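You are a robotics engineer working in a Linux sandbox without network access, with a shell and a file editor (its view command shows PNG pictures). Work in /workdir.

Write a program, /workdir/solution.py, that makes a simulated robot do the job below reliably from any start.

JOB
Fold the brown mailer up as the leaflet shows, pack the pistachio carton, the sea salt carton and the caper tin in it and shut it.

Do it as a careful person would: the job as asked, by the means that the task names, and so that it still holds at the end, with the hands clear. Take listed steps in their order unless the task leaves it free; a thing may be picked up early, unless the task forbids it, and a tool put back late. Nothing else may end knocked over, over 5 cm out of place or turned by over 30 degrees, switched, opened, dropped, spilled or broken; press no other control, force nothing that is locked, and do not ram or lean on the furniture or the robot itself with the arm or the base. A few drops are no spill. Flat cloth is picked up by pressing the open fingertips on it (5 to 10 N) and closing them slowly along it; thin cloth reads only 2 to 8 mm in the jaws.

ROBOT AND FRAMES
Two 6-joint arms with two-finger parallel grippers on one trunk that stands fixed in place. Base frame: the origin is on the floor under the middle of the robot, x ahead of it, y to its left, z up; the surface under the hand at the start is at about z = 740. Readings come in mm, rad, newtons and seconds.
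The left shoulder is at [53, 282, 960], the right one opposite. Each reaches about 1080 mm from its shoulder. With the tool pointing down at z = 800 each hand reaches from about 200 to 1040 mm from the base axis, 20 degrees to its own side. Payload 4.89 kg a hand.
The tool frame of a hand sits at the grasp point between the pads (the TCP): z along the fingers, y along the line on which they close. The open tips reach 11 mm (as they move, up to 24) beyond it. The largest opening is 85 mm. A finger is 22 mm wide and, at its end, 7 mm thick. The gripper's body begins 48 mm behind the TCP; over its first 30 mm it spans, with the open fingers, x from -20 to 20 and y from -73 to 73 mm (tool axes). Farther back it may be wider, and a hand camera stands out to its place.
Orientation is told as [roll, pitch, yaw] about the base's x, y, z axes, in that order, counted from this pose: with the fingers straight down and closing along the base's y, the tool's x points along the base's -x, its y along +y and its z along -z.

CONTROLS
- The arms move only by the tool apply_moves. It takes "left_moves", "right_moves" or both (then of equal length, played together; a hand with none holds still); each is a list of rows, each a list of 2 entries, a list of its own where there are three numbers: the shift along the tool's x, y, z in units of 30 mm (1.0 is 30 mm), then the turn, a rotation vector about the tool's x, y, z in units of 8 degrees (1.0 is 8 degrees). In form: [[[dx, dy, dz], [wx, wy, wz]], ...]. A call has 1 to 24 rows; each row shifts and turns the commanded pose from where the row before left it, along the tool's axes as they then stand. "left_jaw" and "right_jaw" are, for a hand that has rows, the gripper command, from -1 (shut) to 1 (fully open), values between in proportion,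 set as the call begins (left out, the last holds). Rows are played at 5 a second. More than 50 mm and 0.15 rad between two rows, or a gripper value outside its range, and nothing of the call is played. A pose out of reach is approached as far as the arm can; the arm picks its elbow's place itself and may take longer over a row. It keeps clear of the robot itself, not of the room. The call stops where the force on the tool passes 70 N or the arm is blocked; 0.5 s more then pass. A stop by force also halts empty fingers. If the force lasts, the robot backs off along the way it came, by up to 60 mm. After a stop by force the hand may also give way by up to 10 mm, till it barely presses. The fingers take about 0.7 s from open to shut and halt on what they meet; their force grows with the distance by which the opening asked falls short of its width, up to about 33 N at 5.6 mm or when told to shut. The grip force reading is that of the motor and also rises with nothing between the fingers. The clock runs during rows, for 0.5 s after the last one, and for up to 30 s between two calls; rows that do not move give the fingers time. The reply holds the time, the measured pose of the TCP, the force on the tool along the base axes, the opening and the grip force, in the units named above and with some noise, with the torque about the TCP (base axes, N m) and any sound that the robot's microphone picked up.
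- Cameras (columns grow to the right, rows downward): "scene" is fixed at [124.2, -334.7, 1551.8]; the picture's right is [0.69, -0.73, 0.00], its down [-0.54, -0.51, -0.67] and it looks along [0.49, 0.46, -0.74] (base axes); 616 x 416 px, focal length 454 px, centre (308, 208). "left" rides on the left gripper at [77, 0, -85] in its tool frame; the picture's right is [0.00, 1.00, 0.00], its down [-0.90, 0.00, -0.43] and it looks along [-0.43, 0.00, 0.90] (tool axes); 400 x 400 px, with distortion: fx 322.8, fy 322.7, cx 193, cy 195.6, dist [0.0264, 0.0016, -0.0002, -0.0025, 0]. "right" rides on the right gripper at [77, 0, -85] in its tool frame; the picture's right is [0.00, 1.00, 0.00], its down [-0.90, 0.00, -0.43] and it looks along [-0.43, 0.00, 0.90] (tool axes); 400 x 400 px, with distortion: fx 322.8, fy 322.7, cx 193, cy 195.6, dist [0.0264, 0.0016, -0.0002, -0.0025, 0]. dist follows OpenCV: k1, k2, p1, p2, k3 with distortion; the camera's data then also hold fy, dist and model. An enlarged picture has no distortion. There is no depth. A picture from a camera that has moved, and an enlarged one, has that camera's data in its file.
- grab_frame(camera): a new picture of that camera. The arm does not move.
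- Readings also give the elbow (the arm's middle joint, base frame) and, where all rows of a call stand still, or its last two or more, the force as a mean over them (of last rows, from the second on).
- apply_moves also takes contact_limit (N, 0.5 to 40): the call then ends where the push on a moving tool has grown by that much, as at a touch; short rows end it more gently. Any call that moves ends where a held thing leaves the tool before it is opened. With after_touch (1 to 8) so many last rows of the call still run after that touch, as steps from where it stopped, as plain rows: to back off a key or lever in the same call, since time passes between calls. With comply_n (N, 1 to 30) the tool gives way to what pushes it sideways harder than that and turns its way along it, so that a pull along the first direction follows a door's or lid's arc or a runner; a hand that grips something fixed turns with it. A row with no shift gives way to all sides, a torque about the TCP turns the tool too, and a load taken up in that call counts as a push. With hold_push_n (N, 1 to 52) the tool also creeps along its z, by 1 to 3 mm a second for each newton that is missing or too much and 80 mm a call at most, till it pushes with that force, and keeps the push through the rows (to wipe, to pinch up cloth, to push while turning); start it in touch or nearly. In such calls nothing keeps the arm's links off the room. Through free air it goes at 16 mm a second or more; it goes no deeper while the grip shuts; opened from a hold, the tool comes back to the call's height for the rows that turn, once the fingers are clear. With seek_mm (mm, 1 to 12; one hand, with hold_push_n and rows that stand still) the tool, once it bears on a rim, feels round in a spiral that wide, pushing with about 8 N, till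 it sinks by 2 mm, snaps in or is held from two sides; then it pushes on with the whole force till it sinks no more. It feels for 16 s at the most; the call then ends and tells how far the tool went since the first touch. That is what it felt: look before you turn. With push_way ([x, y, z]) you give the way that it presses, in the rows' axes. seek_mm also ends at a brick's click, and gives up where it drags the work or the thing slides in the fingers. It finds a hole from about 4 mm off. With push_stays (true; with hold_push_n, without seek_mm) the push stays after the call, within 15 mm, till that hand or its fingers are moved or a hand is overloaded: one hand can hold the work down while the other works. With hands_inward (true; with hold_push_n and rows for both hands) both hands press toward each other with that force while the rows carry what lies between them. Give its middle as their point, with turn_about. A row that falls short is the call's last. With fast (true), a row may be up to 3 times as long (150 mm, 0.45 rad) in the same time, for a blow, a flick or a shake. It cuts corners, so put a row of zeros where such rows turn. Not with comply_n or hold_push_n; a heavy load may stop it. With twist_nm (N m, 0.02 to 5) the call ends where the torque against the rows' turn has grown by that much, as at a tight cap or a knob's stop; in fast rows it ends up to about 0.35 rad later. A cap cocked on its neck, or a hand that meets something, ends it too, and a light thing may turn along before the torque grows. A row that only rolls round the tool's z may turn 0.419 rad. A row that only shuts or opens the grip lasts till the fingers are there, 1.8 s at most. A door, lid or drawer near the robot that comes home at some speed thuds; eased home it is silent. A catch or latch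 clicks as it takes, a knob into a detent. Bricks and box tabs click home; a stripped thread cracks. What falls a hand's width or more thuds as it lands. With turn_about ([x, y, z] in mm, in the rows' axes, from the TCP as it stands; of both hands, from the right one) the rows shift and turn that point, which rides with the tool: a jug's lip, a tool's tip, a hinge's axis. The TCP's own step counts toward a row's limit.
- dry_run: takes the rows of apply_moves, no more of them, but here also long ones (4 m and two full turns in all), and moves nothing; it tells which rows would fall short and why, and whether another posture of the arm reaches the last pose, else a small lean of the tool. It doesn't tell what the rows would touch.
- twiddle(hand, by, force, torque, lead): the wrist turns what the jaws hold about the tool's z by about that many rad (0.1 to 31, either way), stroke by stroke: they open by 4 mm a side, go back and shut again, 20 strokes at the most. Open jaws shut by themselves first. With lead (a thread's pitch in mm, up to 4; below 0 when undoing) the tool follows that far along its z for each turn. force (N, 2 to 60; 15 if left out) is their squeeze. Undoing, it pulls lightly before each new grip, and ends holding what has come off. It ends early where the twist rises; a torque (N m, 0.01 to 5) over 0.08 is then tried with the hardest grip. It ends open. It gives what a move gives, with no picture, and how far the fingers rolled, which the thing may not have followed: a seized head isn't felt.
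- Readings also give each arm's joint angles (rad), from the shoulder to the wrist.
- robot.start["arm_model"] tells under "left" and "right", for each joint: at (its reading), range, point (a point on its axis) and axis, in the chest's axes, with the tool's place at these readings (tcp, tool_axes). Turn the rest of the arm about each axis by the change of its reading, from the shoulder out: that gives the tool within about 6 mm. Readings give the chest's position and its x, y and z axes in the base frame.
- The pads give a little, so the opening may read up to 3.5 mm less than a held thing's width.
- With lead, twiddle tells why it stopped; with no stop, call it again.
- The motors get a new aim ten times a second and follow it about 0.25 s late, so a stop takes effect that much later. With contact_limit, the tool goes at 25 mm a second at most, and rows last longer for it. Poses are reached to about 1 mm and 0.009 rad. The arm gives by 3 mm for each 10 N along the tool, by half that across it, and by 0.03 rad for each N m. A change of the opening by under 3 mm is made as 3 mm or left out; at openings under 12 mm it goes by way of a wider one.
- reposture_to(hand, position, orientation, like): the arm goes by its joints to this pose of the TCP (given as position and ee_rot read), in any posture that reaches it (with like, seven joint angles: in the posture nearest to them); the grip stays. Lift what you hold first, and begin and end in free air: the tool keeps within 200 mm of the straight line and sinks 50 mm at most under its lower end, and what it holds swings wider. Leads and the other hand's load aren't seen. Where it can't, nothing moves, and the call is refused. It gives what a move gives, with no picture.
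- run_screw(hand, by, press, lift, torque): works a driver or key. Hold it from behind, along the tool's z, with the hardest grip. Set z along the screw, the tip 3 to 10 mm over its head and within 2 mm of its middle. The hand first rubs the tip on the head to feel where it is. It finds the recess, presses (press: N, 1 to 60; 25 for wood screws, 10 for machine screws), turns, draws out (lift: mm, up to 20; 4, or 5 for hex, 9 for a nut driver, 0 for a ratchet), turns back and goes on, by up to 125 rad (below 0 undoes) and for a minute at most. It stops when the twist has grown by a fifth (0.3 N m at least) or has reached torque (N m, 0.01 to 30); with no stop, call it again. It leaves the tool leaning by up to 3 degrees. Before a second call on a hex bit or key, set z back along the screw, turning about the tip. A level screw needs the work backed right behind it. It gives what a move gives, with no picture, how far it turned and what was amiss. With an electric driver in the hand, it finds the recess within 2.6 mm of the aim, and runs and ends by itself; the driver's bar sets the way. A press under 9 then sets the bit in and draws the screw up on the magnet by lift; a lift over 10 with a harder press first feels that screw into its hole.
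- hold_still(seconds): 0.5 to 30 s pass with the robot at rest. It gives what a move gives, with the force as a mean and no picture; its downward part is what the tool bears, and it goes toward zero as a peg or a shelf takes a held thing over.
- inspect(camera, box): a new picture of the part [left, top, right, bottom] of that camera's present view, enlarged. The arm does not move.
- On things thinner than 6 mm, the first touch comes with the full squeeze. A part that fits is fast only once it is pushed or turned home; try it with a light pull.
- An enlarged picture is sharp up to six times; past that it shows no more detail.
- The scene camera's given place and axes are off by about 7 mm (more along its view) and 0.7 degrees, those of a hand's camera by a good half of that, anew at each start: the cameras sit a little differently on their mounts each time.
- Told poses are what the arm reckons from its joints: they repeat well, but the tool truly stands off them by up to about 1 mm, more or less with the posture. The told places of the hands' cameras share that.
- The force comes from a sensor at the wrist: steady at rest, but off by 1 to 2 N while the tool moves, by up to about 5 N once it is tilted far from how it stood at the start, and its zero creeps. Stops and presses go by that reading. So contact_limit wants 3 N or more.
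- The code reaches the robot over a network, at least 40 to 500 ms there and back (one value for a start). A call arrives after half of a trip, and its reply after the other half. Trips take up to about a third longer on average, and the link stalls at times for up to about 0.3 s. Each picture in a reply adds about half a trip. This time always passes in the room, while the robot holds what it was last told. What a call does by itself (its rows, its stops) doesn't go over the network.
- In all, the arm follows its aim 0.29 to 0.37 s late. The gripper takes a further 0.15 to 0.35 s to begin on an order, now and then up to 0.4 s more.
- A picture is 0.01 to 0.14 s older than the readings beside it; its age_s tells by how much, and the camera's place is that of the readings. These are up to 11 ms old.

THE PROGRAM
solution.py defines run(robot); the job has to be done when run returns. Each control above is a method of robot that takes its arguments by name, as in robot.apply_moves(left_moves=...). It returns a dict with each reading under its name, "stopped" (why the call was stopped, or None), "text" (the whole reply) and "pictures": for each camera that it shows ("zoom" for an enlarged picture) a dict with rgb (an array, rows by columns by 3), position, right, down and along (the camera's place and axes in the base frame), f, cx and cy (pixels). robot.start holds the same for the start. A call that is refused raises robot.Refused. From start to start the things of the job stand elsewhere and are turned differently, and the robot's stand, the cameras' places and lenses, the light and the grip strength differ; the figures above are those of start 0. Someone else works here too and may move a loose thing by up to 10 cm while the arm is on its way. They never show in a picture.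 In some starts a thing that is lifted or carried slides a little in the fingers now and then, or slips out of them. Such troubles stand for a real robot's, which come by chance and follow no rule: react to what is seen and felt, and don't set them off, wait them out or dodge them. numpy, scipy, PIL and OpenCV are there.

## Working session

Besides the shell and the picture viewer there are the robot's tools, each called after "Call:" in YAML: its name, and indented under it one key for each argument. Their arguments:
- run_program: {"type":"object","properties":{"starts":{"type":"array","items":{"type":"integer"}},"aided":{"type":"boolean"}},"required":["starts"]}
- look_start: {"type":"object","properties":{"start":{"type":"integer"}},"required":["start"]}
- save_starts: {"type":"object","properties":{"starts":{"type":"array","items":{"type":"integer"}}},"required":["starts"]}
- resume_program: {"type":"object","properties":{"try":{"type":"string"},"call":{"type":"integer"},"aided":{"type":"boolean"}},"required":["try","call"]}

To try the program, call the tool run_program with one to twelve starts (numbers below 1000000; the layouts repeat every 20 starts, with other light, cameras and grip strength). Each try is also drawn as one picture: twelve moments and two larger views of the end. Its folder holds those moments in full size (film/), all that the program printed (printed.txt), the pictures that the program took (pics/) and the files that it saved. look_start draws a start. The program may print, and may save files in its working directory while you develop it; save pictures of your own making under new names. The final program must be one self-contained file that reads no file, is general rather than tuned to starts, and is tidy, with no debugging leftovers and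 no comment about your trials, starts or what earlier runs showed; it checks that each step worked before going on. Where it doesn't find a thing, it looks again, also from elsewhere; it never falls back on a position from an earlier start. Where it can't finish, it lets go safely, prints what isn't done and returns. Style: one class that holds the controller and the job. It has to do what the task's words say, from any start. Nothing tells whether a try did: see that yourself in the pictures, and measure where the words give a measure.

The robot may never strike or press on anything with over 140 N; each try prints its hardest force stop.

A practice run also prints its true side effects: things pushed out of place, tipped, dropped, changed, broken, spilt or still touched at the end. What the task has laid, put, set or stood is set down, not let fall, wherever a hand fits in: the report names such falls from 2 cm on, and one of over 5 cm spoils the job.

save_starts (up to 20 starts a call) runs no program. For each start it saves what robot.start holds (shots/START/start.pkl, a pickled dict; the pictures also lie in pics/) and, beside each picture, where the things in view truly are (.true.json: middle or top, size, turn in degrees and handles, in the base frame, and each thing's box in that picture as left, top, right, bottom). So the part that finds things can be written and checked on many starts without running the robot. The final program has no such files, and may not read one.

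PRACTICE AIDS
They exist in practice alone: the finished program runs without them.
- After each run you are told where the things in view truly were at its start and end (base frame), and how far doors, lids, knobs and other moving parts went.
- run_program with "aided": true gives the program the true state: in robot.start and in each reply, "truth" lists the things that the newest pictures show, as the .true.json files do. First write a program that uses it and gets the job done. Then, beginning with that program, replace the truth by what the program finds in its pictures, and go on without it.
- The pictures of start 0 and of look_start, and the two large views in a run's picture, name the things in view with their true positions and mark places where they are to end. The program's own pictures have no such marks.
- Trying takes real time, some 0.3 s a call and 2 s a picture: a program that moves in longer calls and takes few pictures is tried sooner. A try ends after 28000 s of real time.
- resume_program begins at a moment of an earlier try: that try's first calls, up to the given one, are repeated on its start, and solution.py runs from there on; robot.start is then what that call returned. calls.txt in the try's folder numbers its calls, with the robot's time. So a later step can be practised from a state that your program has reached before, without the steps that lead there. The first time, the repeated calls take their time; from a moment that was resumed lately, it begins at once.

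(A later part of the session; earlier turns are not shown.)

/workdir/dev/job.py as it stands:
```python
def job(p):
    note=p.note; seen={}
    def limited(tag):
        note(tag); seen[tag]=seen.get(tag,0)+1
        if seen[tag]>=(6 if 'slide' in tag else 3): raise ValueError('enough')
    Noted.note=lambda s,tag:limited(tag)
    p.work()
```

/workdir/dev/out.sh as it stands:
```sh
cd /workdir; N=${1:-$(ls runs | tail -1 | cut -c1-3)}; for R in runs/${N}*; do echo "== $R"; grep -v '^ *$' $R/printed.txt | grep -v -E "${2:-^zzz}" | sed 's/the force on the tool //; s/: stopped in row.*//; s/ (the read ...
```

Call:
run_program:
  starts: [11,16,4,18,5,15]
  aided: true

```text
start 11: the program ran to its end; ended at 641 s after 274 calls; force stops 0; side effects: none; picture: runs/031_start11/film.png
truly, at the start (base frame, mm): brown mailer middle [406.0, 187.0, 741.0], turned -90.0 degrees; pistachio carton middle [340.0, -145.0, 759.0], turned -143.0 degrees; brown mailer inside top [410.0, 187.0, 743.0], turned -90.0 degrees; sea salt carton middle [392.0, -206.0, 758.0], turned -139.0 degrees; caper tin middle [447.0, -271.0, 758.0], turned -139.0 degrees; mailer leaflet middle [837.0, 299.0, 873.0], turned -77.0 degrees; brown mailer left lid wing middle [600.0, 306.0, 741.0], turned to 0.0 degrees (shut 90.0, open 0.0); brown mailer tuck flap middle [693.0, 189.0, 741.0], turned to -0.0 degrees (shut 90.0, open 0.0); brown mailer lid middle [600.0, 188.0, 741.0], turned to -0.0 degrees (shut 90.0, open 0.0); brown mailer left back ear middle [502.0, 317.0, 741.0], turned to 0.0 degrees (shut 90.0, open 0.0); red parts board middle [392.0, -206.0, 744.0], turned -139.0 degrees; brown mailer back wall middle [504.0, 188.0, 741.0], turned to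 -0.0 degrees (shut 90.0, open 0.0); brown mailer right lid wing middle [602.0, 71.0, 741.0], turned to 0.0 degrees (shut 90.0, open 0.0); vinegar cruet middle [525.0, -590.0, 785.0], turned 90.0 degrees; brown mailer left outer wall middle [405.0, 325.0, 741.0], turned to 0.0 degrees (shut 90.0, open 0.0); brown mailer left wall top middle [405.0, 362.0, 741.0], turned to 0.0 degrees (shut 90.0, open 0.0)
truly, at the end (base frame, mm): brown mailer middle [520.0, 201.0, 741.0], turned -90.0 degrees; pistachio carton middle [522.0, 266.0, 754.0], turned -179.0 degrees; brown mailer inside top [524.0, 201.0, 743.0], turned -90.0 degrees; sea salt carton middle [392.0, -206.0, 758.0], turned -139.0 degrees; caper tin middle [447.0, -271.0, 758.0], turned -139.0 degrees; brown mailer tuck flap middle [587.0, 201.0, 965.0], turned to 1.0 degrees (shut 90.0, open 0.0); brown mailer right lid wing middle [586.0, 83.0, 873.0], turned to 0.0 degrees (shut 90.0, open 0.0); brown mailer left lid wing middle [587.0, 318.0, 873.0], turned to 0.0 degrees (shut 90.0, open 0.0); brown mailer lid middle [586.0, 201.0, 872.0], turned to -0.1 degrees (shut 90.0, open 0.0); brown mailer left wall top middle [521.0, 301.0, 810.0], turned to 79.0 degrees (shut 90.0, open 0.0); brown mailer right wall top middle [520.0, 101.0, 810.0], turned to 80.9 degrees (shut 90.0, open 0.0); brown mailer left inner wall middle [521.0, 298.0, 777.0], turned to 100.2 degrees (shut 90.0, open 0.0); brown mailer right inner wall middle [520.0, 105.0, 777.0], turned to 98.4 degrees (shut 90.0, open 0.0); brown mailer left outer wall middle [521.0, 305.0, 776.0], turned to 89.7 degrees (shut 90.0, open 0.0); brown mailer right outer wall middle [520.0, 98.0, 776.0], turned to 89.7 degrees (shut 90.0, open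 0.0); brown mailer right back ear middle [556.0, 101.0, 775.0], turned to 89.6 degrees (shut 90.0, open 0.0)
truly, parts that move: brown mailer left lid wing turns from 90 (shut) to 0 (open) degrees: 0 at the start, 0 to 0 on the way, 0 at the end; brown mailer tuck flap turns from 90 (shut) to 0 (open) degrees: -0 at the start, -0 to 4 on the way, 1 at the end; brown mailer lid turns from 90 (shut) to 0 (open) degrees: -0 at the start, -4.5 to 11.1 on the way, -0.1 at the end; brown mailer left back ear turns from 90 (shut) to 0 (open) degrees: 0 at the start, -48.8 to 164.2 on the way, 89.6 at the end; brown mailer back wall turns from 90 (shut) to 0 (open) degrees: -0 at the start, -0 to 153.1 on the way, 89.3 at the end; brown mailer right lid wing turns from 90 (shut) to 0 (open) degrees: 0 at the start, 0 to 0 on the way, 0 at the end; brown mailer left outer wall turns from 90 (shut) to 0 (open) degrees: 0 at the start, 0 to 90.6 on the way, 89.7 at the end; brown mailer left wall top turns from 90 (shut) to 0 (open) degrees: 0 at the start, -0.5 to 99.6 on the way, 79 at the end

start 16: the program ran to its end; ended at 709 s after 334 calls; force stops 0; side effects: none; picture: runs/031_start16/film.png
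truly, at the start (base frame, mm): brown mailer middle [429.0, 128.0, 741.0], turned -86.0 degrees; pistachio carton middle [285.0, -318.0, 759.0], turned -84.0 degrees; brown mailer inside top [433.0, 129.0, 743.0], turned -86.0 degrees; sea salt carton middle [364.0, -305.0, 758.0], turned -81.0 degrees; caper tin middle [448.0, -292.0, 758.0], turned -81.0 degrees; brown mailer back wall middle [527.0, 135.0, 741.0], turned to -0.0 degrees (shut 90.0, open 0.0); brown mailer lid middle [623.0, 142.0, 741.0], turned to 0.0 degrees (shut 90.0, open 0.0); brown mailer right back ear middle [535.0, 7.0, 741.0], turned to 0.0 degrees (shut 90.0, open 0.0); brown mailer right lid wing middle [632.0, 25.0, 741.0], turned to 0.0 degrees (shut 90.0, open 0.0); brown mailer right outer wall middle [439.0, -9.0, 741.0], turned to 0.0 degrees (shut 90.0, open 0.0); brown mailer left back ear middle [517.0, 263.0, 741.0], turned to 0.0 degrees (shut 90.0, open 0.0); brown mailer tuck flap middle [716.0, 148.0, 741.0], turned to -0.0 degrees (shut 90.0, open 0.0); brown mailer left lid wing middle [616.0, 259.0, 741.0], turned to 0.0 degrees (shut 90.0, open 0.0); brown mailer right wall top middle [441.0, -46.0, 741.0], turned to 0.0 degrees (shut 90.0, open 0.0); red parts board middle [364.0, -305.0, 744.0], turned -81.0 degrees; brown mailer right inner wall middle [444.0, -83.0, 741.0], turned to 0.0 degrees (shut 90.0, open 0.0)
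truly, at the end (base frame, mm): brown mailer middle [519.0, 202.0, 741.0], turned -90.0 degrees; pistachio carton middle [521.0, 264.0, 754.0], turned 1.0 degrees; brown mailer inside top [523.0, 202.0, 743.0], turned -90.0 degrees; sea salt carton middle [550.0, 180.0, 753.0], turned 90.0 degrees; caper tin middle [448.0, -292.0, 758.0], turned -81.0 degrees; brown mailer tuck flap middle [585.0, 201.0, 965.0], turned to 1.0 degrees (shut 90.0, open 0.0); brown mailer right lid wing middle [584.0, 84.0, 873.0], turned to 0.0 degrees (shut 90.0, open 0.0); brown mailer left lid wing middle [585.0, 319.0, 873.0], turned to 0.0 degrees (shut 90.0, open 0.0); brown mailer lid middle [585.0, 201.0, 872.0], turned to -0.1 degrees (shut 90.0, open 0.0); brown mailer right wall top middle [519.0, 101.0, 810.0], turned to 81.7 degrees (shut 90.0, open 0.0); brown mailer left wall top middle [519.0, 302.0, 810.0], turned to 84.9 degrees (shut 90.0, open 0.0); brown mailer right inner wall middle [519.0, 105.0, 777.0], turned to 97.6 degrees (shut 90.0, open 0.0); brown mailer right outer wall middle [519.0, 98.0, 776.0], turned to 89.6 degrees (shut 90.0, open 0.0); brown mailer left outer wall middle [519.0, 305.0, 776.0], turned to 89.6 degrees (shut 90.0, open 0.0); brown mailer left inner wall middle [519.0, 298.0, 777.0], turned to 94.4 degrees (shut 90.0, open 0.0); brown mailer left back ear middle [555.0, 302.0, 775.0], turned to 89.6 degrees (shut 90.0, open 0.0)
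truly, parts that move: brown mailer back wall turns from 90 (shut) to 0 (open) degrees: -0 at the start, -0 to 154.1 on the way, 89.3 at the end; brown mailer lid turns from 90 (shut) to 0 (open) degrees: 0 at the start, -4.8 to 10.8 on the way, -0.1 at the end; brown mailer right back ear turns from 90 (shut) to 0 (open) degrees: 0 at the start, -52.3 to 162.6 on the way, 89.6 at the end; brown mailer right lid wing turns from 90 (shut) to 0 (open) degrees: 0 at the start, 0 to 0 on the way, 0 at the end; brown mailer right outer wall turns from 90 (shut) to 0 (open) degrees: 0 at the start, 0 to 90.5 on the way, 89.6 at the end; brown mailer left back ear turns from 90 (shut) to 0 (open) degrees: 0 at the start, -52.3 to 164.4 on the way, 89.6 at the end; brown mailer tuck flap turns from 90 (shut) to 0 (open) degrees: -0 at the start, -0 to 3.8 on the way, 1 at the end; brown mailer left lid wing turns from 90 (shut) to 0 (open) degrees: 0 at the start, 0 to 0 on the way, 0 at the end

start 4: the program ran to its end; ended at 641 s after 313 calls; force stops 0; side effects: none; picture: runs/031_start4/film.png
truly, at the start (base frame, mm): brown mailer middle [471.0, 173.0, 741.0], turned 128.0 degrees; pistachio carton middle [517.0, -265.0, 759.0], turned -48.0 degrees; brown mailer inside top [468.0, 171.0, 743.0], turned 128.0 degrees; sea salt carton middle [573.0, -208.0, 758.0], turned -44.0 degrees; caper tin middle [632.0, -147.0, 758.0], turned -44.0 degrees; brown mailer front wall middle [549.0, 233.0, 741.0], turned to 0.0 degrees (shut 90.0, open 0.0); brown mailer left front ear middle [627.0, 131.0, 741.0], turned to -0.0 degrees (shut 90.0, open 0.0); red parts board middle [573.0, -208.0, 744.0], turned -44.0 degrees; brown mailer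 right front ear middle [469.0, 334.0, 741.0], turned to -0.0 degrees (shut 90.0, open 0.0); brown mailer left outer wall middle [556.0, 65.0, 741.0], turned to 0.0 degrees (shut 90.0, open 0.0); mailer leaflet middle [883.0, 284.0, 873.0], turned -95.0 degrees; brown mailer left wall top middle [579.0, 35.0, 741.0], turned to 0.0 degrees (shut 90.0, open 0.0); brown mailer right outer wall middle [387.0, 282.0, 741.0], turned to 0.0 degrees (shut 90.0, open 0.0); brown mailer left inner wall middle [601.0, 6.0, 741.0], turned to 0.0 degrees (shut 90.0, open 0.0); brown mailer back wall middle [394.0, 113.0, 741.0], turned to -0.0 degrees (shut 90.0, open 0.0); brown mailer left back ear middle [474.0, 12.0, 741.0], turned to 0.0 degrees (shut 90.0, open 0.0)
truly, at the end (base frame, mm): brown mailer middle [520.0, 203.0, 741.0], turned -90.0 degrees; pistachio carton middle [520.0, 268.0, 754.0], turned 1.0 degrees; brown mailer inside top [524.0, 203.0, 743.0], turned -90.0 degrees; sea salt carton middle [573.0, -208.0, 758.0], turned -44.0 degrees; caper tin middle [632.0, -147.0, 758.0], turned -44.0 degrees; brown mailer tuck flap middle [587.0, 203.0, 965.0], turned to 1.0 degrees (shut 90.0, open 0.0); brown mailer right lid wing middle [587.0, 85.0, 873.0], turned to 0.0 degrees (shut 90.0, open 0.0); brown mailer left lid wing middle [586.0, 321.0, 873.0], turned to 0.0 degrees (shut 90.0, open 0.0); brown mailer lid middle [586.0, 203.0, 872.0], turned to 0.0 degrees (shut 90.0, open 0.0); brown mailer right wall top middle [521.0, 103.0, 810.0], turned to 80.6 degrees (shut 90.0, open 0.0); brown mailer left wall top middle [520.0, 303.0, 810.0], turned to 81.5 degrees (shut 90.0, open 0.0); brown mailer right inner wall middle [521.0, 106.0, 777.0], turned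 to 98.7 degrees (shut 90.0, open 0.0); brown mailer left inner wall middle [520.0, 299.0, 777.0], turned to 97.8 degrees (shut 90.0, open 0.0); brown mailer right outer wall middle [521.0, 99.0, 776.0], turned to 89.7 degrees (shut 90.0, open 0.0); brown mailer left outer wall middle [520.0, 306.0, 776.0], turned to 89.6 degrees (shut 90.0, open 0.0); brown mailer right back ear middle [556.0, 103.0, 775.0], turned to 89.6 degrees (shut 90.0, open 0.0)
truly, parts that move: brown mailer front wall turns from 90 (shut) to 0 (open) degrees: 0 at the start, 0 to 154.5 on the way, 89.8 at the end; brown mailer left front ear turns from 90 (shut) to 0 (open) degrees: -0 at the start, -57.2 to 163.4 on the way, 89.6 at the end; brown mailer right front ear turns from 90 (shut) to 0 (open) degrees: -0 at the start, -57.2 to 163.4 on the way, 89.6 at the end; brown mailer left outer wall turns from 90 (shut) to 0 (open) degrees: 0 at the start, 0 to 91.1 on the way, 89.6 at the end; brown mailer left wall top turns from 90 (shut) to 0 (open) degrees: 0 at the start, -0.5 to 99.6 on the way, 81.5 at the end; brown mailer right outer wall turns from 90 (shut) to 0 (open) degrees: 0 at the start, 0 to 90.6 on the way, 89.7 at the end; brown mailer left inner wall turns from 90 (shut) to 0 (open) degrees: 0 at the start, 0 to 110.4 on the way, 97.8 at the end; brown mailer back wall turns from 90 (shut) to 0 (open) degrees: -0 at the start, -0 to 154.3 on the way, 89.3 at the end

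start 18: the program ran to its end; ended at 660 s after 329 calls; force stops 0; side effects: none; picture: runs/031_start18/film.png
truly, at the start (base frame, mm): brown mailer middle [423.0, 251.0, 741.0], turned -136.0 degrees; pistachio carton middle [422.0, -182.0, 759.0], turned 22.0 degrees; brown mailer inside top [426.0, 248.0, 743.0], turned -136.0 degrees; sea salt carton middle [388.0, -110.0, 758.0], turned 25.0 degrees; caper tin middle [352.0, -33.0, 758.0], turned 25.0 degrees; mailer leaflet middle [858.0, 270.0, 873.0], turned -98.0 degrees; brown mailer left inner wall middle [577.0, 397.0, 741.0], turned to 0.0 degrees (shut 90.0, open 0.0); brown mailer left wall top middle [550.0, 371.0, 741.0], turned to 0.0 degrees (shut 90.0, open 0.0); brown mailer left back ear middle [583.0, 269.0, 741.0], turned to 0.0 degrees (shut 90.0, open 0.0); brown mailer left outer wall middle [523.0, 345.0, 741.0], turned to 0.0 degrees (shut 90.0, open 0.0); brown mailer left lid wing middle [643.0, 190.0, 741.0], turned to 0.0 degrees (shut 90.0, open 0.0); brown mailer right lid wing middle [473.0, 28.0, 741.0], turned to 0.0 degrees (shut 90.0, open 0.0); brown mailer tuck flap middle [621.0, 43.0, 741.0], turned to -0.0 degrees (shut 90.0, open 0.0); red parts board middle [388.0, -110.0, 744.0], turned 25.0 degrees; brown mailer lid middle [557.0, 110.0, 741.0], turned to 0.0 degrees (shut 90.0, open 0.0); brown mailer left front ear middle [450.0, 409.0, 741.0], turned to -0.0 degrees (shut 90.0, open 0.0)
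truly, at the end (base frame, mm): brown mailer middle [519.0, 202.0, 741.0], turned -90.0 degrees; pistachio carton middle [521.0, 265.0, 754.0], turned 1.0 degrees; brown mailer inside top [523.0, 202.0, 743.0], turned -90.0 degrees; sea salt carton middle [550.0, 180.0, 753.0], turned 90.0 degrees; caper tin middle [352.0, -33.0, 758.0], turned 25.0 degrees; brown mailer tuck flap middle [585.0, 202.0, 965.0], turned to 1.0 degrees (shut 90.0, open 0.0); brown mailer left lid wing middle [584.0, 319.0, 873.0], turned to 0.0 degrees (shut 90.0, open 0.0); brown mailer right lid wing middle [584.0, 84.0, 873.0], turned to 0.0 degrees (shut 90.0, open 0.0); brown mailer lid middle [584.0, 202.0, 872.0], turned to -0.1 degrees (shut 90.0, open 0.0); brown mailer left wall top middle [519.0, 302.0, 810.0], turned to 81.9 degrees (shut 90.0, open 0.0); brown mailer right wall top middle [519.0, 102.0, 810.0], turned to 84.5 degrees (shut 90.0, open 0.0); brown mailer left inner wall middle [519.0, 298.0, 777.0], turned to 97.4 degrees (shut 90.0, open 0.0); brown mailer left outer wall middle [519.0, 305.0, 776.0], turned to 89.6 degrees (shut 90.0, open 0.0); brown mailer right outer wall middle [519.0, 98.0, 776.0], turned to 89.6 degrees (shut 90.0, open 0.0); brown mailer right inner wall middle [519.0, 105.0, 777.0], turned to 94.9 degrees (shut 90.0, open 0.0); brown mailer left back ear middle [554.0, 302.0, 775.0], turned to 89.6 degrees (shut 90.0, open 0.0)
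truly, parts that move: brown mailer left inner wall turns from 90 (shut) to 0 (open) degrees: 0 at the start, 0 to 108.9 on the way, 97.4 at the end; brown mailer left wall top turns from 90 (shut) to 0 (open) degrees: 0 at the start, -0.5 to 99.6 on the way, 81.9 at the end; brown mailer left back ear turns from 90 (shut) to 0 (open) degrees: 0 at the start, -53.1 to 165.1 on the way, 89.6 at the end; brown mailer left outer wall turns from 90 (shut) to 0 (open) degrees: 0 at the start, 0 to 91.3 on the way, 89.6 at the end; brown mailer left lid wing turns from 90 (shut) to 0 (open) degrees: 0 at the start, 0 to 0 on the way, 0 at the end; brown mailer right lid wing turns from 90 (shut) to 0 (open) degrees: 0 at the start, 0 to 0 on the way, 0 at the end; brown mailer tuck flap turns from 90 (shut) to 0 (open) degrees: -0 at the start, -0 to 3.8 on the way, 1 at the end; brown mailer lid turns from 90 (shut) to 0 (open) degrees: 0 at the start, -5 to 10.8 on the way, -0.1 at the end

start 5: the program ran to its end; ended at 730 s after 300 calls; force stops 0; side effects: none; picture: runs/031_start5/film.png
truly, at the start (base frame, mm): brown mailer middle [588.0, 268.0, 741.0], turned -84.0 degrees; pistachio carton middle [502.0, -208.0, 759.0], turned -54.0 degrees; brown mailer inside top [592.0, 268.0, 743.0], turned -84.0 degrees; sea salt carton middle [564.0, -157.0, 758.0], turned -51.0 degrees; caper tin middle [630.0, -103.0, 758.0], turned -51.0 degrees; brown mailer left back ear middle [672.0, 406.0, 741.0], turned to 0.0 degrees (shut 90.0, open 0.0); brown mailer back wall middle [686.0, 278.0, 741.0], turned to -0.0 degrees (shut 90.0, open 0.0); brown mailer left outer wall middle [575.0, 405.0, 741.0], turned to 0.0 degrees (shut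 90.0, open 0.0); brown mailer left lid wing middle [771.0, 405.0, 741.0], turned to 0.0 degrees (shut 90.0, open 0.0); brown mailer left wall top middle [571.0, 442.0, 741.0], turned to 0.0 degrees (shut 90.0, open 0.0); brown mailer lid middle [782.0, 288.0, 741.0], turned to 0.0 degrees (shut 90.0, open 0.0); red parts board middle [564.0, -157.0, 744.0], turned -51.0 degrees; brown mailer left inner wall middle [567.0, 478.0, 741.0], turned to 0.0 degrees (shut 90.0, open 0.0); brown mailer left front ear middle [479.0, 386.0, 741.0], turned to -0.0 degrees (shut 90.0, open 0.0); brown mailer front wall middle [491.0, 258.0, 741.0], turned to 0.0 degrees (shut 90.0, open 0.0); brown mailer right back ear middle [698.0, 150.0, 741.0], turned to 0.0 degrees (shut 90.0, open 0.0)
truly, at the end (base frame, mm): brown mailer middle [520.0, 202.0, 741.0], turned -90.0 degrees; pistachio carton middle [520.0, 265.0, 754.0], turned 1.0 degrees; brown mailer inside top [524.0, 202.0, 743.0], turned -90.0 degrees; sea salt carton middle [551.0, 181.0, 753.0], turned -91.0 degrees; caper tin middle [630.0, -103.0, 758.0], turned -51.0 degrees; brown mailer tuck flap middle [587.0, 202.0, 965.0], turned to 1.0 degrees (shut 90.0, open 0.0); brown mailer right lid wing middle [586.0, 85.0, 873.0], turned to 0.0 degrees (shut 90.0, open 0.0); brown mailer left lid wing middle [586.0, 320.0, 873.0], turned to 0.0 degrees (shut 90.0, open 0.0); brown mailer lid middle [586.0, 202.0, 872.0], turned to -0.1 degrees (shut 90.0, open 0.0); brown mailer right wall top middle [520.0, 102.0, 810.0], turned to 81.1 degrees (shut 90.0, open 0.0); brown mailer left wall top middle [521.0, 303.0, 810.0], turned to 79.7 degrees (shut 90.0, open 0.0); brown mailer right inner wall middle [520.0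, 106.0, 777.0], turned to 98.3 degrees (shut 90.0, open 0.0); brown mailer right outer wall middle [520.0, 99.0, 776.0], turned to 89.7 degrees (shut 90.0, open 0.0); brown mailer left inner wall middle [521.0, 299.0, 777.0], turned to 99.6 degrees (shut 90.0, open 0.0); brown mailer left outer wall middle [521.0, 306.0, 776.0], turned to 89.7 degrees (shut 90.0, open 0.0); brown mailer right back ear middle [556.0, 102.0, 775.0], turned to 89.6 degrees (shut 90.0, open 0.0)
truly, parts that move: brown mailer left back ear turns from 90 (shut) to 0 (open) degrees: 0 at the start, -49.1 to 163.4 on the way, 89.6 at the end; brown mailer back wall turns from 90 (shut) to 0 (open) degrees: -0 at the start, -0 to 153.2 on the way, 89.4 at the end; brown mailer left outer wall turns from 90 (shut) to 0 (open) degrees: 0 at the start, 0 to 90.7 on the way, 89.7 at the end; brown mailer left lid wing turns from 90 (shut) to 0 (open) degrees: 0 at the start, 0 to 0 on the way, 0 at the end; brown mailer left wall top turns from 90 (shut) to 0 (open) degrees: 0 at the start, -0.5 to 99.6 on the way, 79.7 at the end; brown mailer lid turns from 90 (shut) to 0 (open) degrees: 0 at the start, -4.6 to 11.1 on the way, -0.1 at the end; brown mailer left inner wall turns from 90 (shut) to 0 (open) degrees: 0 at the start, 0 to 108.1 on the way, 99.6 at the end; brown mailer left front ear turns from 90 (shut) to 0 (open) degrees: -0 at the start, -56.8 to 164.7 on the way, 89.6 at the end

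start 15: the program ran to its end; ended at 882 s after 366 calls; force stops 2, the hardest at 94 N; side effects: none; picture: runs/031_start15/film.png
truly, at the start (base frame, mm): brown mailer middle [557.0, 102.0, 741.0], turned -73.0 degrees; pistachio carton middle [750.0, -250.0, 759.0], turned 122.0 degrees; brown mailer inside top [561.0, 104.0, 743.0], turned -73.0 degrees; sea salt carton middle [685.0, -296.0, 758.0], turned 125.0 degrees; caper tin middle [615.0, -345.0, 758.0], turned 125.0 degrees; red parts board middle [685.0, -296.0, 744.0], turned 125.0 degrees; brown mailer front wall middle [464.0, 74.0, 741.0], turned to 0.0 degrees (shut 90.0, open 0.0); salt shaker middle [595.0, -640.0, 771.0], turned 90.0 degrees; brown mailer back wall middle [651.0, 131.0, 741.0], turned to -0.0 degrees (shut 90.0, open 0.0); vinegar cruet middle [675.0, -640.0, 785.0], turned 90.0 degrees; brown mailer left outer wall middle [517.0, 234.0, 741.0], turned to 0.0 degrees (shut 90.0, open 0.0); oil cruet middle [515.0, -640.0, 785.0], turned 90.0 degrees; brown mailer left front ear middle [427.0, 197.0, 741.0], turned to -0.0 degrees (shut 90.0, open 0.0); brown mailer left back ear middle [612.0, 254.0, 741.0], turned to 0.0 degrees (shut 90.0, open 0.0); brown mailer right outer wall middle [597.0, -29.0, 741.0], turned to 0.0 degrees (shut 90.0, open 0.0); brown mailer left wall top middle [506.0, 270.0, 741.0], turned to 0.0 degrees (shut 90.0, open 0.0)
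truly, at the end (base frame, mm): brown mailer middle [389.0, 3.0, 741.0], turned -87.0 degrees; pistachio carton middle [392.0, 73.0, 754.0], turned -177.0 degrees; brown mailer inside top [393.0, 4.0, 743.0], turned -87.0 degrees; sea salt carton middle [420.0, -7.0, 753.0], turned 97.0 degrees; caper tin middle [493.0, 183.0, 750.0], turned 121.0 degrees; brown mailer tuck flap middle [498.0, 10.0, 954.0], turned to 33.1 degrees (shut 90.0, open 0.0); brown mailer right lid wing middle [486.0, -109.0, 867.0], turned to 0.0 degrees (shut 90.0, open 0.0); brown mailer lid middle [479.0, 9.0, 867.0], turned to -22.9 degrees (shut 90.0, open 0.0); brown mailer left lid wing middle [471.0, 126.0, 868.0], turned to 2.6 degrees (shut 90.0, open 0.0); brown mailer right wall top middle [395.0, -97.0, 810.0], turned to 85.1 degrees (shut 90.0, open 0.0); brown mailer back wall middle [453.0, 7.0, 776.0], turned to 89.2 degrees (shut 90.0, open 0.0); brown mailer left wall top middle [383.0, 103.0, 810.0], turned to 84.5 degrees (shut 90.0, open 0.0); brown mailer right inner wall middle [394.0, -93.0, 777.0], turned to 94.3 degrees (shut 90.0, open 0.0); brown mailer right outer wall middle [395.0, -100.0, 776.0], turned to 89.6 degrees (shut 90.0, open 0.0); brown mailer left outer wall middle [383.0, 107.0, 776.0], turned to 89.6 degrees (shut 90.0, open 0.0); brown mailer left inner wall middle [383.0, 100.0, 777.0], turned to 94.9 degrees (shut 90.0, open 0.0)
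truly, parts that move: brown mailer front wall turns from 90 (shut) to 0 (open) degrees: 0 at the start, 0 to 155 on the way, 89.8 at the end; brown mailer back wall turns from 90 (shut) to 0 (open) degrees: -0 at the start, -0 to 154 on the way, 89.2 at the end; brown mailer left outer wall turns from 90 (shut) to 0 (open) degrees: 0 at the start, 0 to 90.5 on the way, 89.6 at the end; brown mailer left front ear turns from 90 (shut) to 0 (open) degrees: -0 at the start, -58.9 to 163.8 on the way, 89.6 at the end; brown mailer left back ear turns from 90 (shut) to 0 (open) degrees: 0 at the start, -52 to 162.6 on the way, 89.6 at the end; brown mailer right outer wall turns from 90 (shut) to 0 (open) degrees: 0 at the start, 0 to 90.5 on the way, 89.6 at the end; brown mailer left wall top turns from 90 (shut) to 0 (open) degrees: 0 at the start, -0.4 to 99.7 on the way, 84.5 at the end; brown mailer right wall top turns from 90 (shut) to 0 (open) degrees: 0 at the start, -0.5 to 96.8 on the way, 85.1 at the end
```

```bash
cd /workdir && sh dev/out.sh 031
```

```text
== runs/031_start11
#9 found M=406,187,-90;#22 slide_blank M=427,310,-38;#35 slide_blank M=435,320,-35;#56 fold_front_wall M=438,323,-36 fw=92 lfe=-32 rfe=-32(saw -1);#81 fold_back_wall M=441,316,-35 bw=92 lbe=-26(saw -1) rbe=-26;#93 slide_box M=545,319,-92 bw=86;#107 fold_ears_righ rbe=84(saw 90) rfe=85;#121 fold_ears_left lbe=85 lfe=85;#140 raise_side_left low=43;#159 raise_side_righ; !! 174 heard: click, click;#182 roll_side_righ M=547,326,-92 riw=98(saw 90) row=90(saw 95) rwt=81(saw 90); !! 193 heard: click, click;#203 roll_side_left M=547,323,-92 liw=100(saw 90) low=90(saw 94) lwt=79(saw 90) rbe=90;#215 slide_box M=520,199,-90; !! 230 stopped in row 15 (right hand): touch;#238 pack_pist lbe=90(saw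 116) pc@-28,2,14/-90;#250 shove_pist pc@-61,0,14/-89;#262 shove_pist;#274 shove_pist;enough;
== runs/031_start15
#9 found M=557,102,-73;#22 slide_blank M=440,309,-38;#43 fold_front_wall M=442,312,-38 fw=93 lfe=-33(saw 22) rfe=-33(saw -1);#68 fold_back_wall M=444,306,-38 bw=93 fw=88 lbe=-28(saw -1) rbe=-28;#80 slide_box M=547,318,-92 bw=89;#94 fold_ears_righ bw=85 rbe=84 rfe=86;#108 fold_ears_left lbe=88(saw 116) lfe=85;#127 raise_side_left low=43;#146 raise_side_righ;#169 roll_side_righ M=547,323,-92 rbe=90(saw 108) riw=104(saw 90) row=90(saw 95) rwt=75(saw 90); !! 174 heard: click, click;#180 press_side_righ riw=93 rwt=87;#204 roll_side_left M=547,317,-92 liw=104(saw 90) low=90 lwt=76(saw 90); !! 209 heard: click, click;#215 press_side_left liw=95(saw 90) lwt=85(saw 90);#227 slide_box M=519,201,-90; !! 246 stopped in row 15 (right hand): touch;#254 pack_pist pc@-28,-0,14/90;#266 shove_pist pc@-62,-1,14/-89; !! 281 stopped in row 14 (right hand): touch;#289 pack_sea ssc@21,29,13/-0; !! 307 stopped in row 14 (right hand): touch;#315 pack_cape ct@21,-25,13/35;Broke off pack: the mailer is no longer where it was; !! 331 stopped in row 17 (right hand): touch;#337 pack_cape M=457,7,-84 OFF(0.5,-3.2,-179.3) bw=90(saw 84) lfe=90(saw 80) pc@71,-6,14/-90 ssc@-9,-33,13/-1 tf=17(saw -2); !! 339 stopped in row 7 (right hand): passed its limit at 84 N;Broke off slide box;#351 slide_box OFF(0.4,-1.1,-179.2) tf=20(saw -40); !! 353 stopped in row 7 (right hand): passed its limit at 94 N;Broke off slide box;#365 slide_box M=389,3,-87 OFF(68.4,2.9,-176.2) lid=-23(saw 17) pc@74,57,14/86 ssc@-8,39,13/0 tf=33(saw -40);Not done: packing the goods, shutting the lid (the mailer was lost from sight).;
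== runs/031_start16
#9 found M=429,128,-86;#22 slide_blank M=432,308,-38;#43 fold_front_wall M=435,312,-38 fw=92(saw 120) lfe=-32(saw 0) rfe=-32(saw 0);#68 fold_back_wall M=437,306,-38 bw=93 fw=88(saw 121) lbe=-28 rbe=-28;#80 slide_box M=546,318,-92;#94 fold_ears_righ rbe=84(saw 88) rfe=84;#108 fold_ears_left bw=85 lbe=84 lfe=84;#127 raise_side_left low=43;#146 raise_side_righ; !! 161 heard: click, click;#169 roll_side_righ M=547,325,-92 riw=98 row=90(saw 95) rwt=82(saw 96); !! 184 heard: click, click;#192 roll_side_left M=548,320,-91 liw=94 low=90 lwt=85(saw 96) rbe=90;#204 slide_box M=519,201,-90 lbe=90(saw 78); !! 226 stopped in row 15 (right hand): touch;#234 pack_pist pc@-28,1,14/-90;#246 shove_pist pc@-63,1,14/-89;#272 pack_sea ssc@536,-213,18/11; !! 296 stopped in row 15 (right hand): touch;#304 pack_sea ssc@21,30,13/0;Broke off pack: the caper tin is no longer where it was;#314 pack_cape;Broke off pack: the caper tin is no longer where it was;#324 pack_cape;Broke off pack: the caper tin is no longer where it was;#334 pack_cape;enough;
== runs/031_start18
#9 found M=423,251,-136;#22 slide_blank M=385,345,-73;#35 slide_blank M=416,314,-39;#48 slide_blank M=435,321,-36;#69 fold_front_wall M=438,325,-36 fw=93 lfe=-33 rfe=-33(saw -1);#94 fold_back_wall M=440,318,-35 bw=93 fw=88 lbe=-29(saw -1) rbe=-29;#106 slide_box M=546,319,-92 bw=86;#120 fold_ears_righ rbe=83 rfe=84;#134 fold_ears_left lbe=88 lfe=84;#153 raise_side_left low=46;#172 raise_side_righ;#195 roll_side_righ M=547,324,-92 rbe=90(saw 84) riw=106(saw 90) row=90 rwt=73(saw 90); !! 200 heard: click, click;#206 press_side_righ riw=95(saw 90) rwt=84(saw 90); !! 221 heard: click, click;#229 roll_side_left M=548,319,-91 liw=97(saw 90) low=90 lwt=82(saw 90);#241 slide_box M=519,201,-90; !! 256 stopped in row 15 (right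 hand): touch;#264 pack_pist pc@-27,2,14/90;#276 shove_pist pc@-64,2,14/-89; !! 291 stopped in row 14 (right hand): touch;#299 pack_sea ssc@21,31,13/-0;Broke off pack: the caper tin is no longer where it was;#309 pack_cape;Broke off pack: the caper tin is no longer where it was;#319 pack_cape;Broke off pack: the caper tin is no longer where it was;#329 pack_cape;enough;
== runs/031_start4
#9 found M=471,173,128;#22 slide_blank M=492,320,62;#35 slide_blank M=448,297,12;#48 slide_blank M=430,307,-31;#61 slide_blank M=435,319,-35;#82 fold_front_wall M=438,323,-35 fw=92 lfe=-32 rfe=-32(saw -2);#107 fold_back_wall M=442,317,-35 bw=93 fw=88 lbe=-29(saw -1) rbe=-29;#119 slide_box M=545,319,-92 bw=87;#133 fold_ears_righ rbe=83(saw 108) rfe=83;#147 fold_ears_left lbe=84 lfe=83;#166 raise_side_left low=44;#185 raise_side_righ;#208 roll_side_righ M=547,325,-92 rbe=90(saw 110) riw=106(saw 90) row=90(saw 95) rwt=73(saw 90); !! 213 heard: click, click;#219 press_side_righ riw=99(saw 90) rwt=81(saw 90); !! 234 heard: click, click;#242 roll_side_left M=547,319,-91 liw=98(saw 90) low=90 lwt=82(saw 90);#254 slide_box M=520,201,-90 lbe=90(saw 131); !! 269 stopped in row 15 (right hand): touch;#277 pack_pist pc@-26,1,14/90;#289 shove_pist pc@-62,-0,14/-89;#301 shove_pist;#313 shove_pist;enough;
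== runs/031_start5
#9 found M=588,268,-84;#22 slide_blank M=434,322,-38;Broke off fold front wall: the mailer is no longer where it was;#31 fold_front_wall;#52 fold_front_wall M=437,325,-38 fw=92 lfe=-31(saw 0) rfe=-31(saw -1);#77 fold_back_wall M=440,318,-38 bw=92(saw 97) lbe=-26(saw -1) rbe=-26;#89 slide_box M=546,318,-92 bw=86;#103 fold_ears_righ rbe=88(saw 100) rfe=85;#117 fold_ears_left lbe=85 lfe=85;#136 raise_side_left low=44;#155 raise_side_righ; !! 169 heard: click, click;#177 roll_side_righ M=548,324,-92 riw=98(saw 90) row=90 rwt=81(saw 90); !! 188 heard: click, click;#198 roll_side_left M=548,320,-91 liw=100(saw 90) low=90 lwt=80(saw 90);#210 slide_box M=520,201,-90; !! 225 stopped in row 14 (right hand): touch;#233 pack_pist pc@-28,1,14/90;#245 shove_pist lbe=90(saw 85) pc@-63,-0,14/-89; !! 260 stopped in row 14 (right hand): touch;#268 pack_sea ssc@21,31,13/-1;Broke off pack: the caper tin is no longer where it was;#280 pack_cape;Broke off pack: the caper tin is no longer where it was;#290 pack_cape;Broke off pack: the caper tin is no longer where it was;#300 pack_cape;enough;
```

```bash
cd /workdir && ls && ls dev tmp runs | head -150 && wc -l dev/head.py dev/ctl.py dev/see.py dev/act.py dev/aid.py dev/job.py && cat dev/head.py
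```

```text
dev
pics
runs
shots
solution.py
start0
tmp
dev:
act.py
aid.py
aid_v1.py
all.sh
ctl.py
e1.py
e2.py
e3.py
head.py
j2.py
j3.py
j4.py
j5.py
j6.py
j7.py
job.py
kin.py
lg.py
lib0.py
lj.py
loc.py
main.py
main_v1.py
mk.py
mont.py
out.sh
see.py
sim.py
vt.py

runs:
002_start14
003_start11
004_start11
005_start11
006_start8
007_start8
008_start8
009_start8
010_start8
011_start8
012_start8
013_start8
014_start8
015_start8
016_start8
017_start8
018_start8
019_start3
019_start8
020_start8
021_start8
022_start8
023_start8
024_start8
025_start8
026_start11
026_start16
026_start2
026_start4
026_start7
027_start16
028_start11
028_start16
028_start18
028_start25
028_start35
028_start4
029_start18
030_start16
030_start3
031_start11
031_start15
031_start16
031_start18
031_start4
031_start5

tmp:
a.png
back.pkl
d1.py
e1.py
e2.py
e3.py
e4.py
e5.py
e6.py
e7.py
ears.pkl
ed.py
end.pkl
front.pkl
g025.png
g028.png
g030.png
j3.pkl
j4.pkl
j5.pkl
job.pkl
l1.txt
l2.txt
m0.png
m1.png
mont.py
parts.py
rect.py
s1.py
s2.py
st
t.py
t1.py
t2.py
t3.py
v.py
walls.pkl
   99 dev/head.py
  161 dev/ctl.py
  193 dev/see.py
  586 dev/act.py
   58 dev/aid.py
    7 dev/job.py
 1104 total
"""Folds a flat mailer, packs three goods into it and shuts it.

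Lengths are in mm and angles in degrees. The mailer's frame lies on the table under the middle of its
floor: X runs to the right along the front wall, Y toward the lid, Z up. Things are found by fitting
their outlines to the pictures; for the mailer the fit also tells how far each crease is folded.
"""
import re
from contextlib import suppress
from itertools import product

import cv2
import numpy as np
from scipy.optimize import least_squares
from scipy.spatial.transform import Rotation

HANDS = ("left", "right")
SIDE = {"left": -1, "right": 1}
OTHER = {"left": "right", "right": "left"}
ARM_BASE = 60 + 420j  # Of the left arm, as x + iy; the right one is its mirror image.
TABLE = 740.0
TABLE_AREA = ((225, -440), (980, 790))
CARD = 2.6
BOARD = 8.0

# Goods: size (the jaws close over the first figure), where each is set down in the mailer, and by how
# much the gripper may lean to the front there, clear of both the lid and the front wall.
GOODS = {
    "pistachio carton": ((50, 95, 22), (-27, 2), (8, 20, 28)),
    "sea salt carton": ((75, 45, 20), (21, 31), (17, 28)),
    "caper tin": ((52, 52, 20), (21, -24), (5, 14)),
}

# Panels of the blank: parent, place of the crease, and the outline as far as it lies right of the middle.
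MIDDLE_PANELS = {
    "floor": (None, 0, [(103.3, -64), (103.3, 64)]),
    "front wall": ("floor", -64, [(101.3, -132.3), (101.3, -64)]),
    "back wall": ("floor", 64, [(101.3, 64), (101.3, 132.3)]),
    "lid": ("back wall", 132, [(93.5, 132), (93.5, 257)]),
    "tuck flap": ("lid", 256.5, [(87.7, 256.5), (87.7, 298), (82, 311.5), (74.5, 317), (66, 318.8)]),
}
SIDE_PANELS = {
    "front ear": ("front wall", 99.9, [(100, -130), (136, -127.8), (160.2, -114), (160.2, -67.3), (100, -67.3)]),
    "back ear": ("back wall", 99.9, [(100, 67.3), (160.2, 67.3), (160.2, 114), (136, 127.8), (100, 130)]),
    "lid wing": ("lid", 91.8, [(92, 135.5), (107, 139), (122, 148.5), (141.5, 172), (151, 188.5),
                               (151, 229), (92, 250.5)]),
    "outer wall": ("floor", 103.3, [(103.3, -65.2), (172.3, -65.2), (172.3, 65.2), (103.3, 65.2)]),
    "wall top": ("outer wall", 171.2, [(171.2, -61.3), (178, -61.3), (178, 61.3), (171.2, 61.3)]),
    "inner wall": ("wall top", 178, [(178, -61.3), (245, -58), (245, 58), (178, 61.3)]),
}
PLACE = ("x", "y", "yaw")

# Where the arms have room to work on the long walls, on the sides, and on the goods and the lid.
WALL_STATION, SIDE_STATION, LID_STATION = (436, 320, -35), (546, 318, -92), (520, 200, -90)


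def sin(angle):
    return np.sin(np.radians(angle))


def cos(angle):
    return np.cos(np.radians(angle))


def shift(x=0.0, y=0.0, z=0.0):
    pose = np.eye(4)
    pose[:3, 3] = x, y, z
    return pose


def turn(x=0.0, y=0.0, z=0.0):
    pose = np.eye(4)
    pose[:3, :3] = cv2.Rodrigues(np.radians([x, y, z]).astype(float))[0]
    return pose


def step_between(a, b):
    """Shift and rotation vector that lead from pose a to pose b, in a's axes."""
    d = np.linalg.solve(a, b)
    return d[:3, 3], Rotation.from_matrix(d[:3, :3]).as_rotvec(degrees=True)


def between(a, b, shares):
    """Poses at shares of the way from a to b."""
    d, w = step_between(a, b)
    return [a @ shift(*d * share) @ turn(*w * share) for share in shares]


def carry(pose, points):
    return np.asarray(points, float) @ pose[:3, :3].T + pose[:3, 3]


def heading(pose):
    return np.degrees(np.arctan2(pose[1, 0], pose[0, 0]))


def wrap(angle, period=360):
    return (angle + period / 2) % period - period / 2
```

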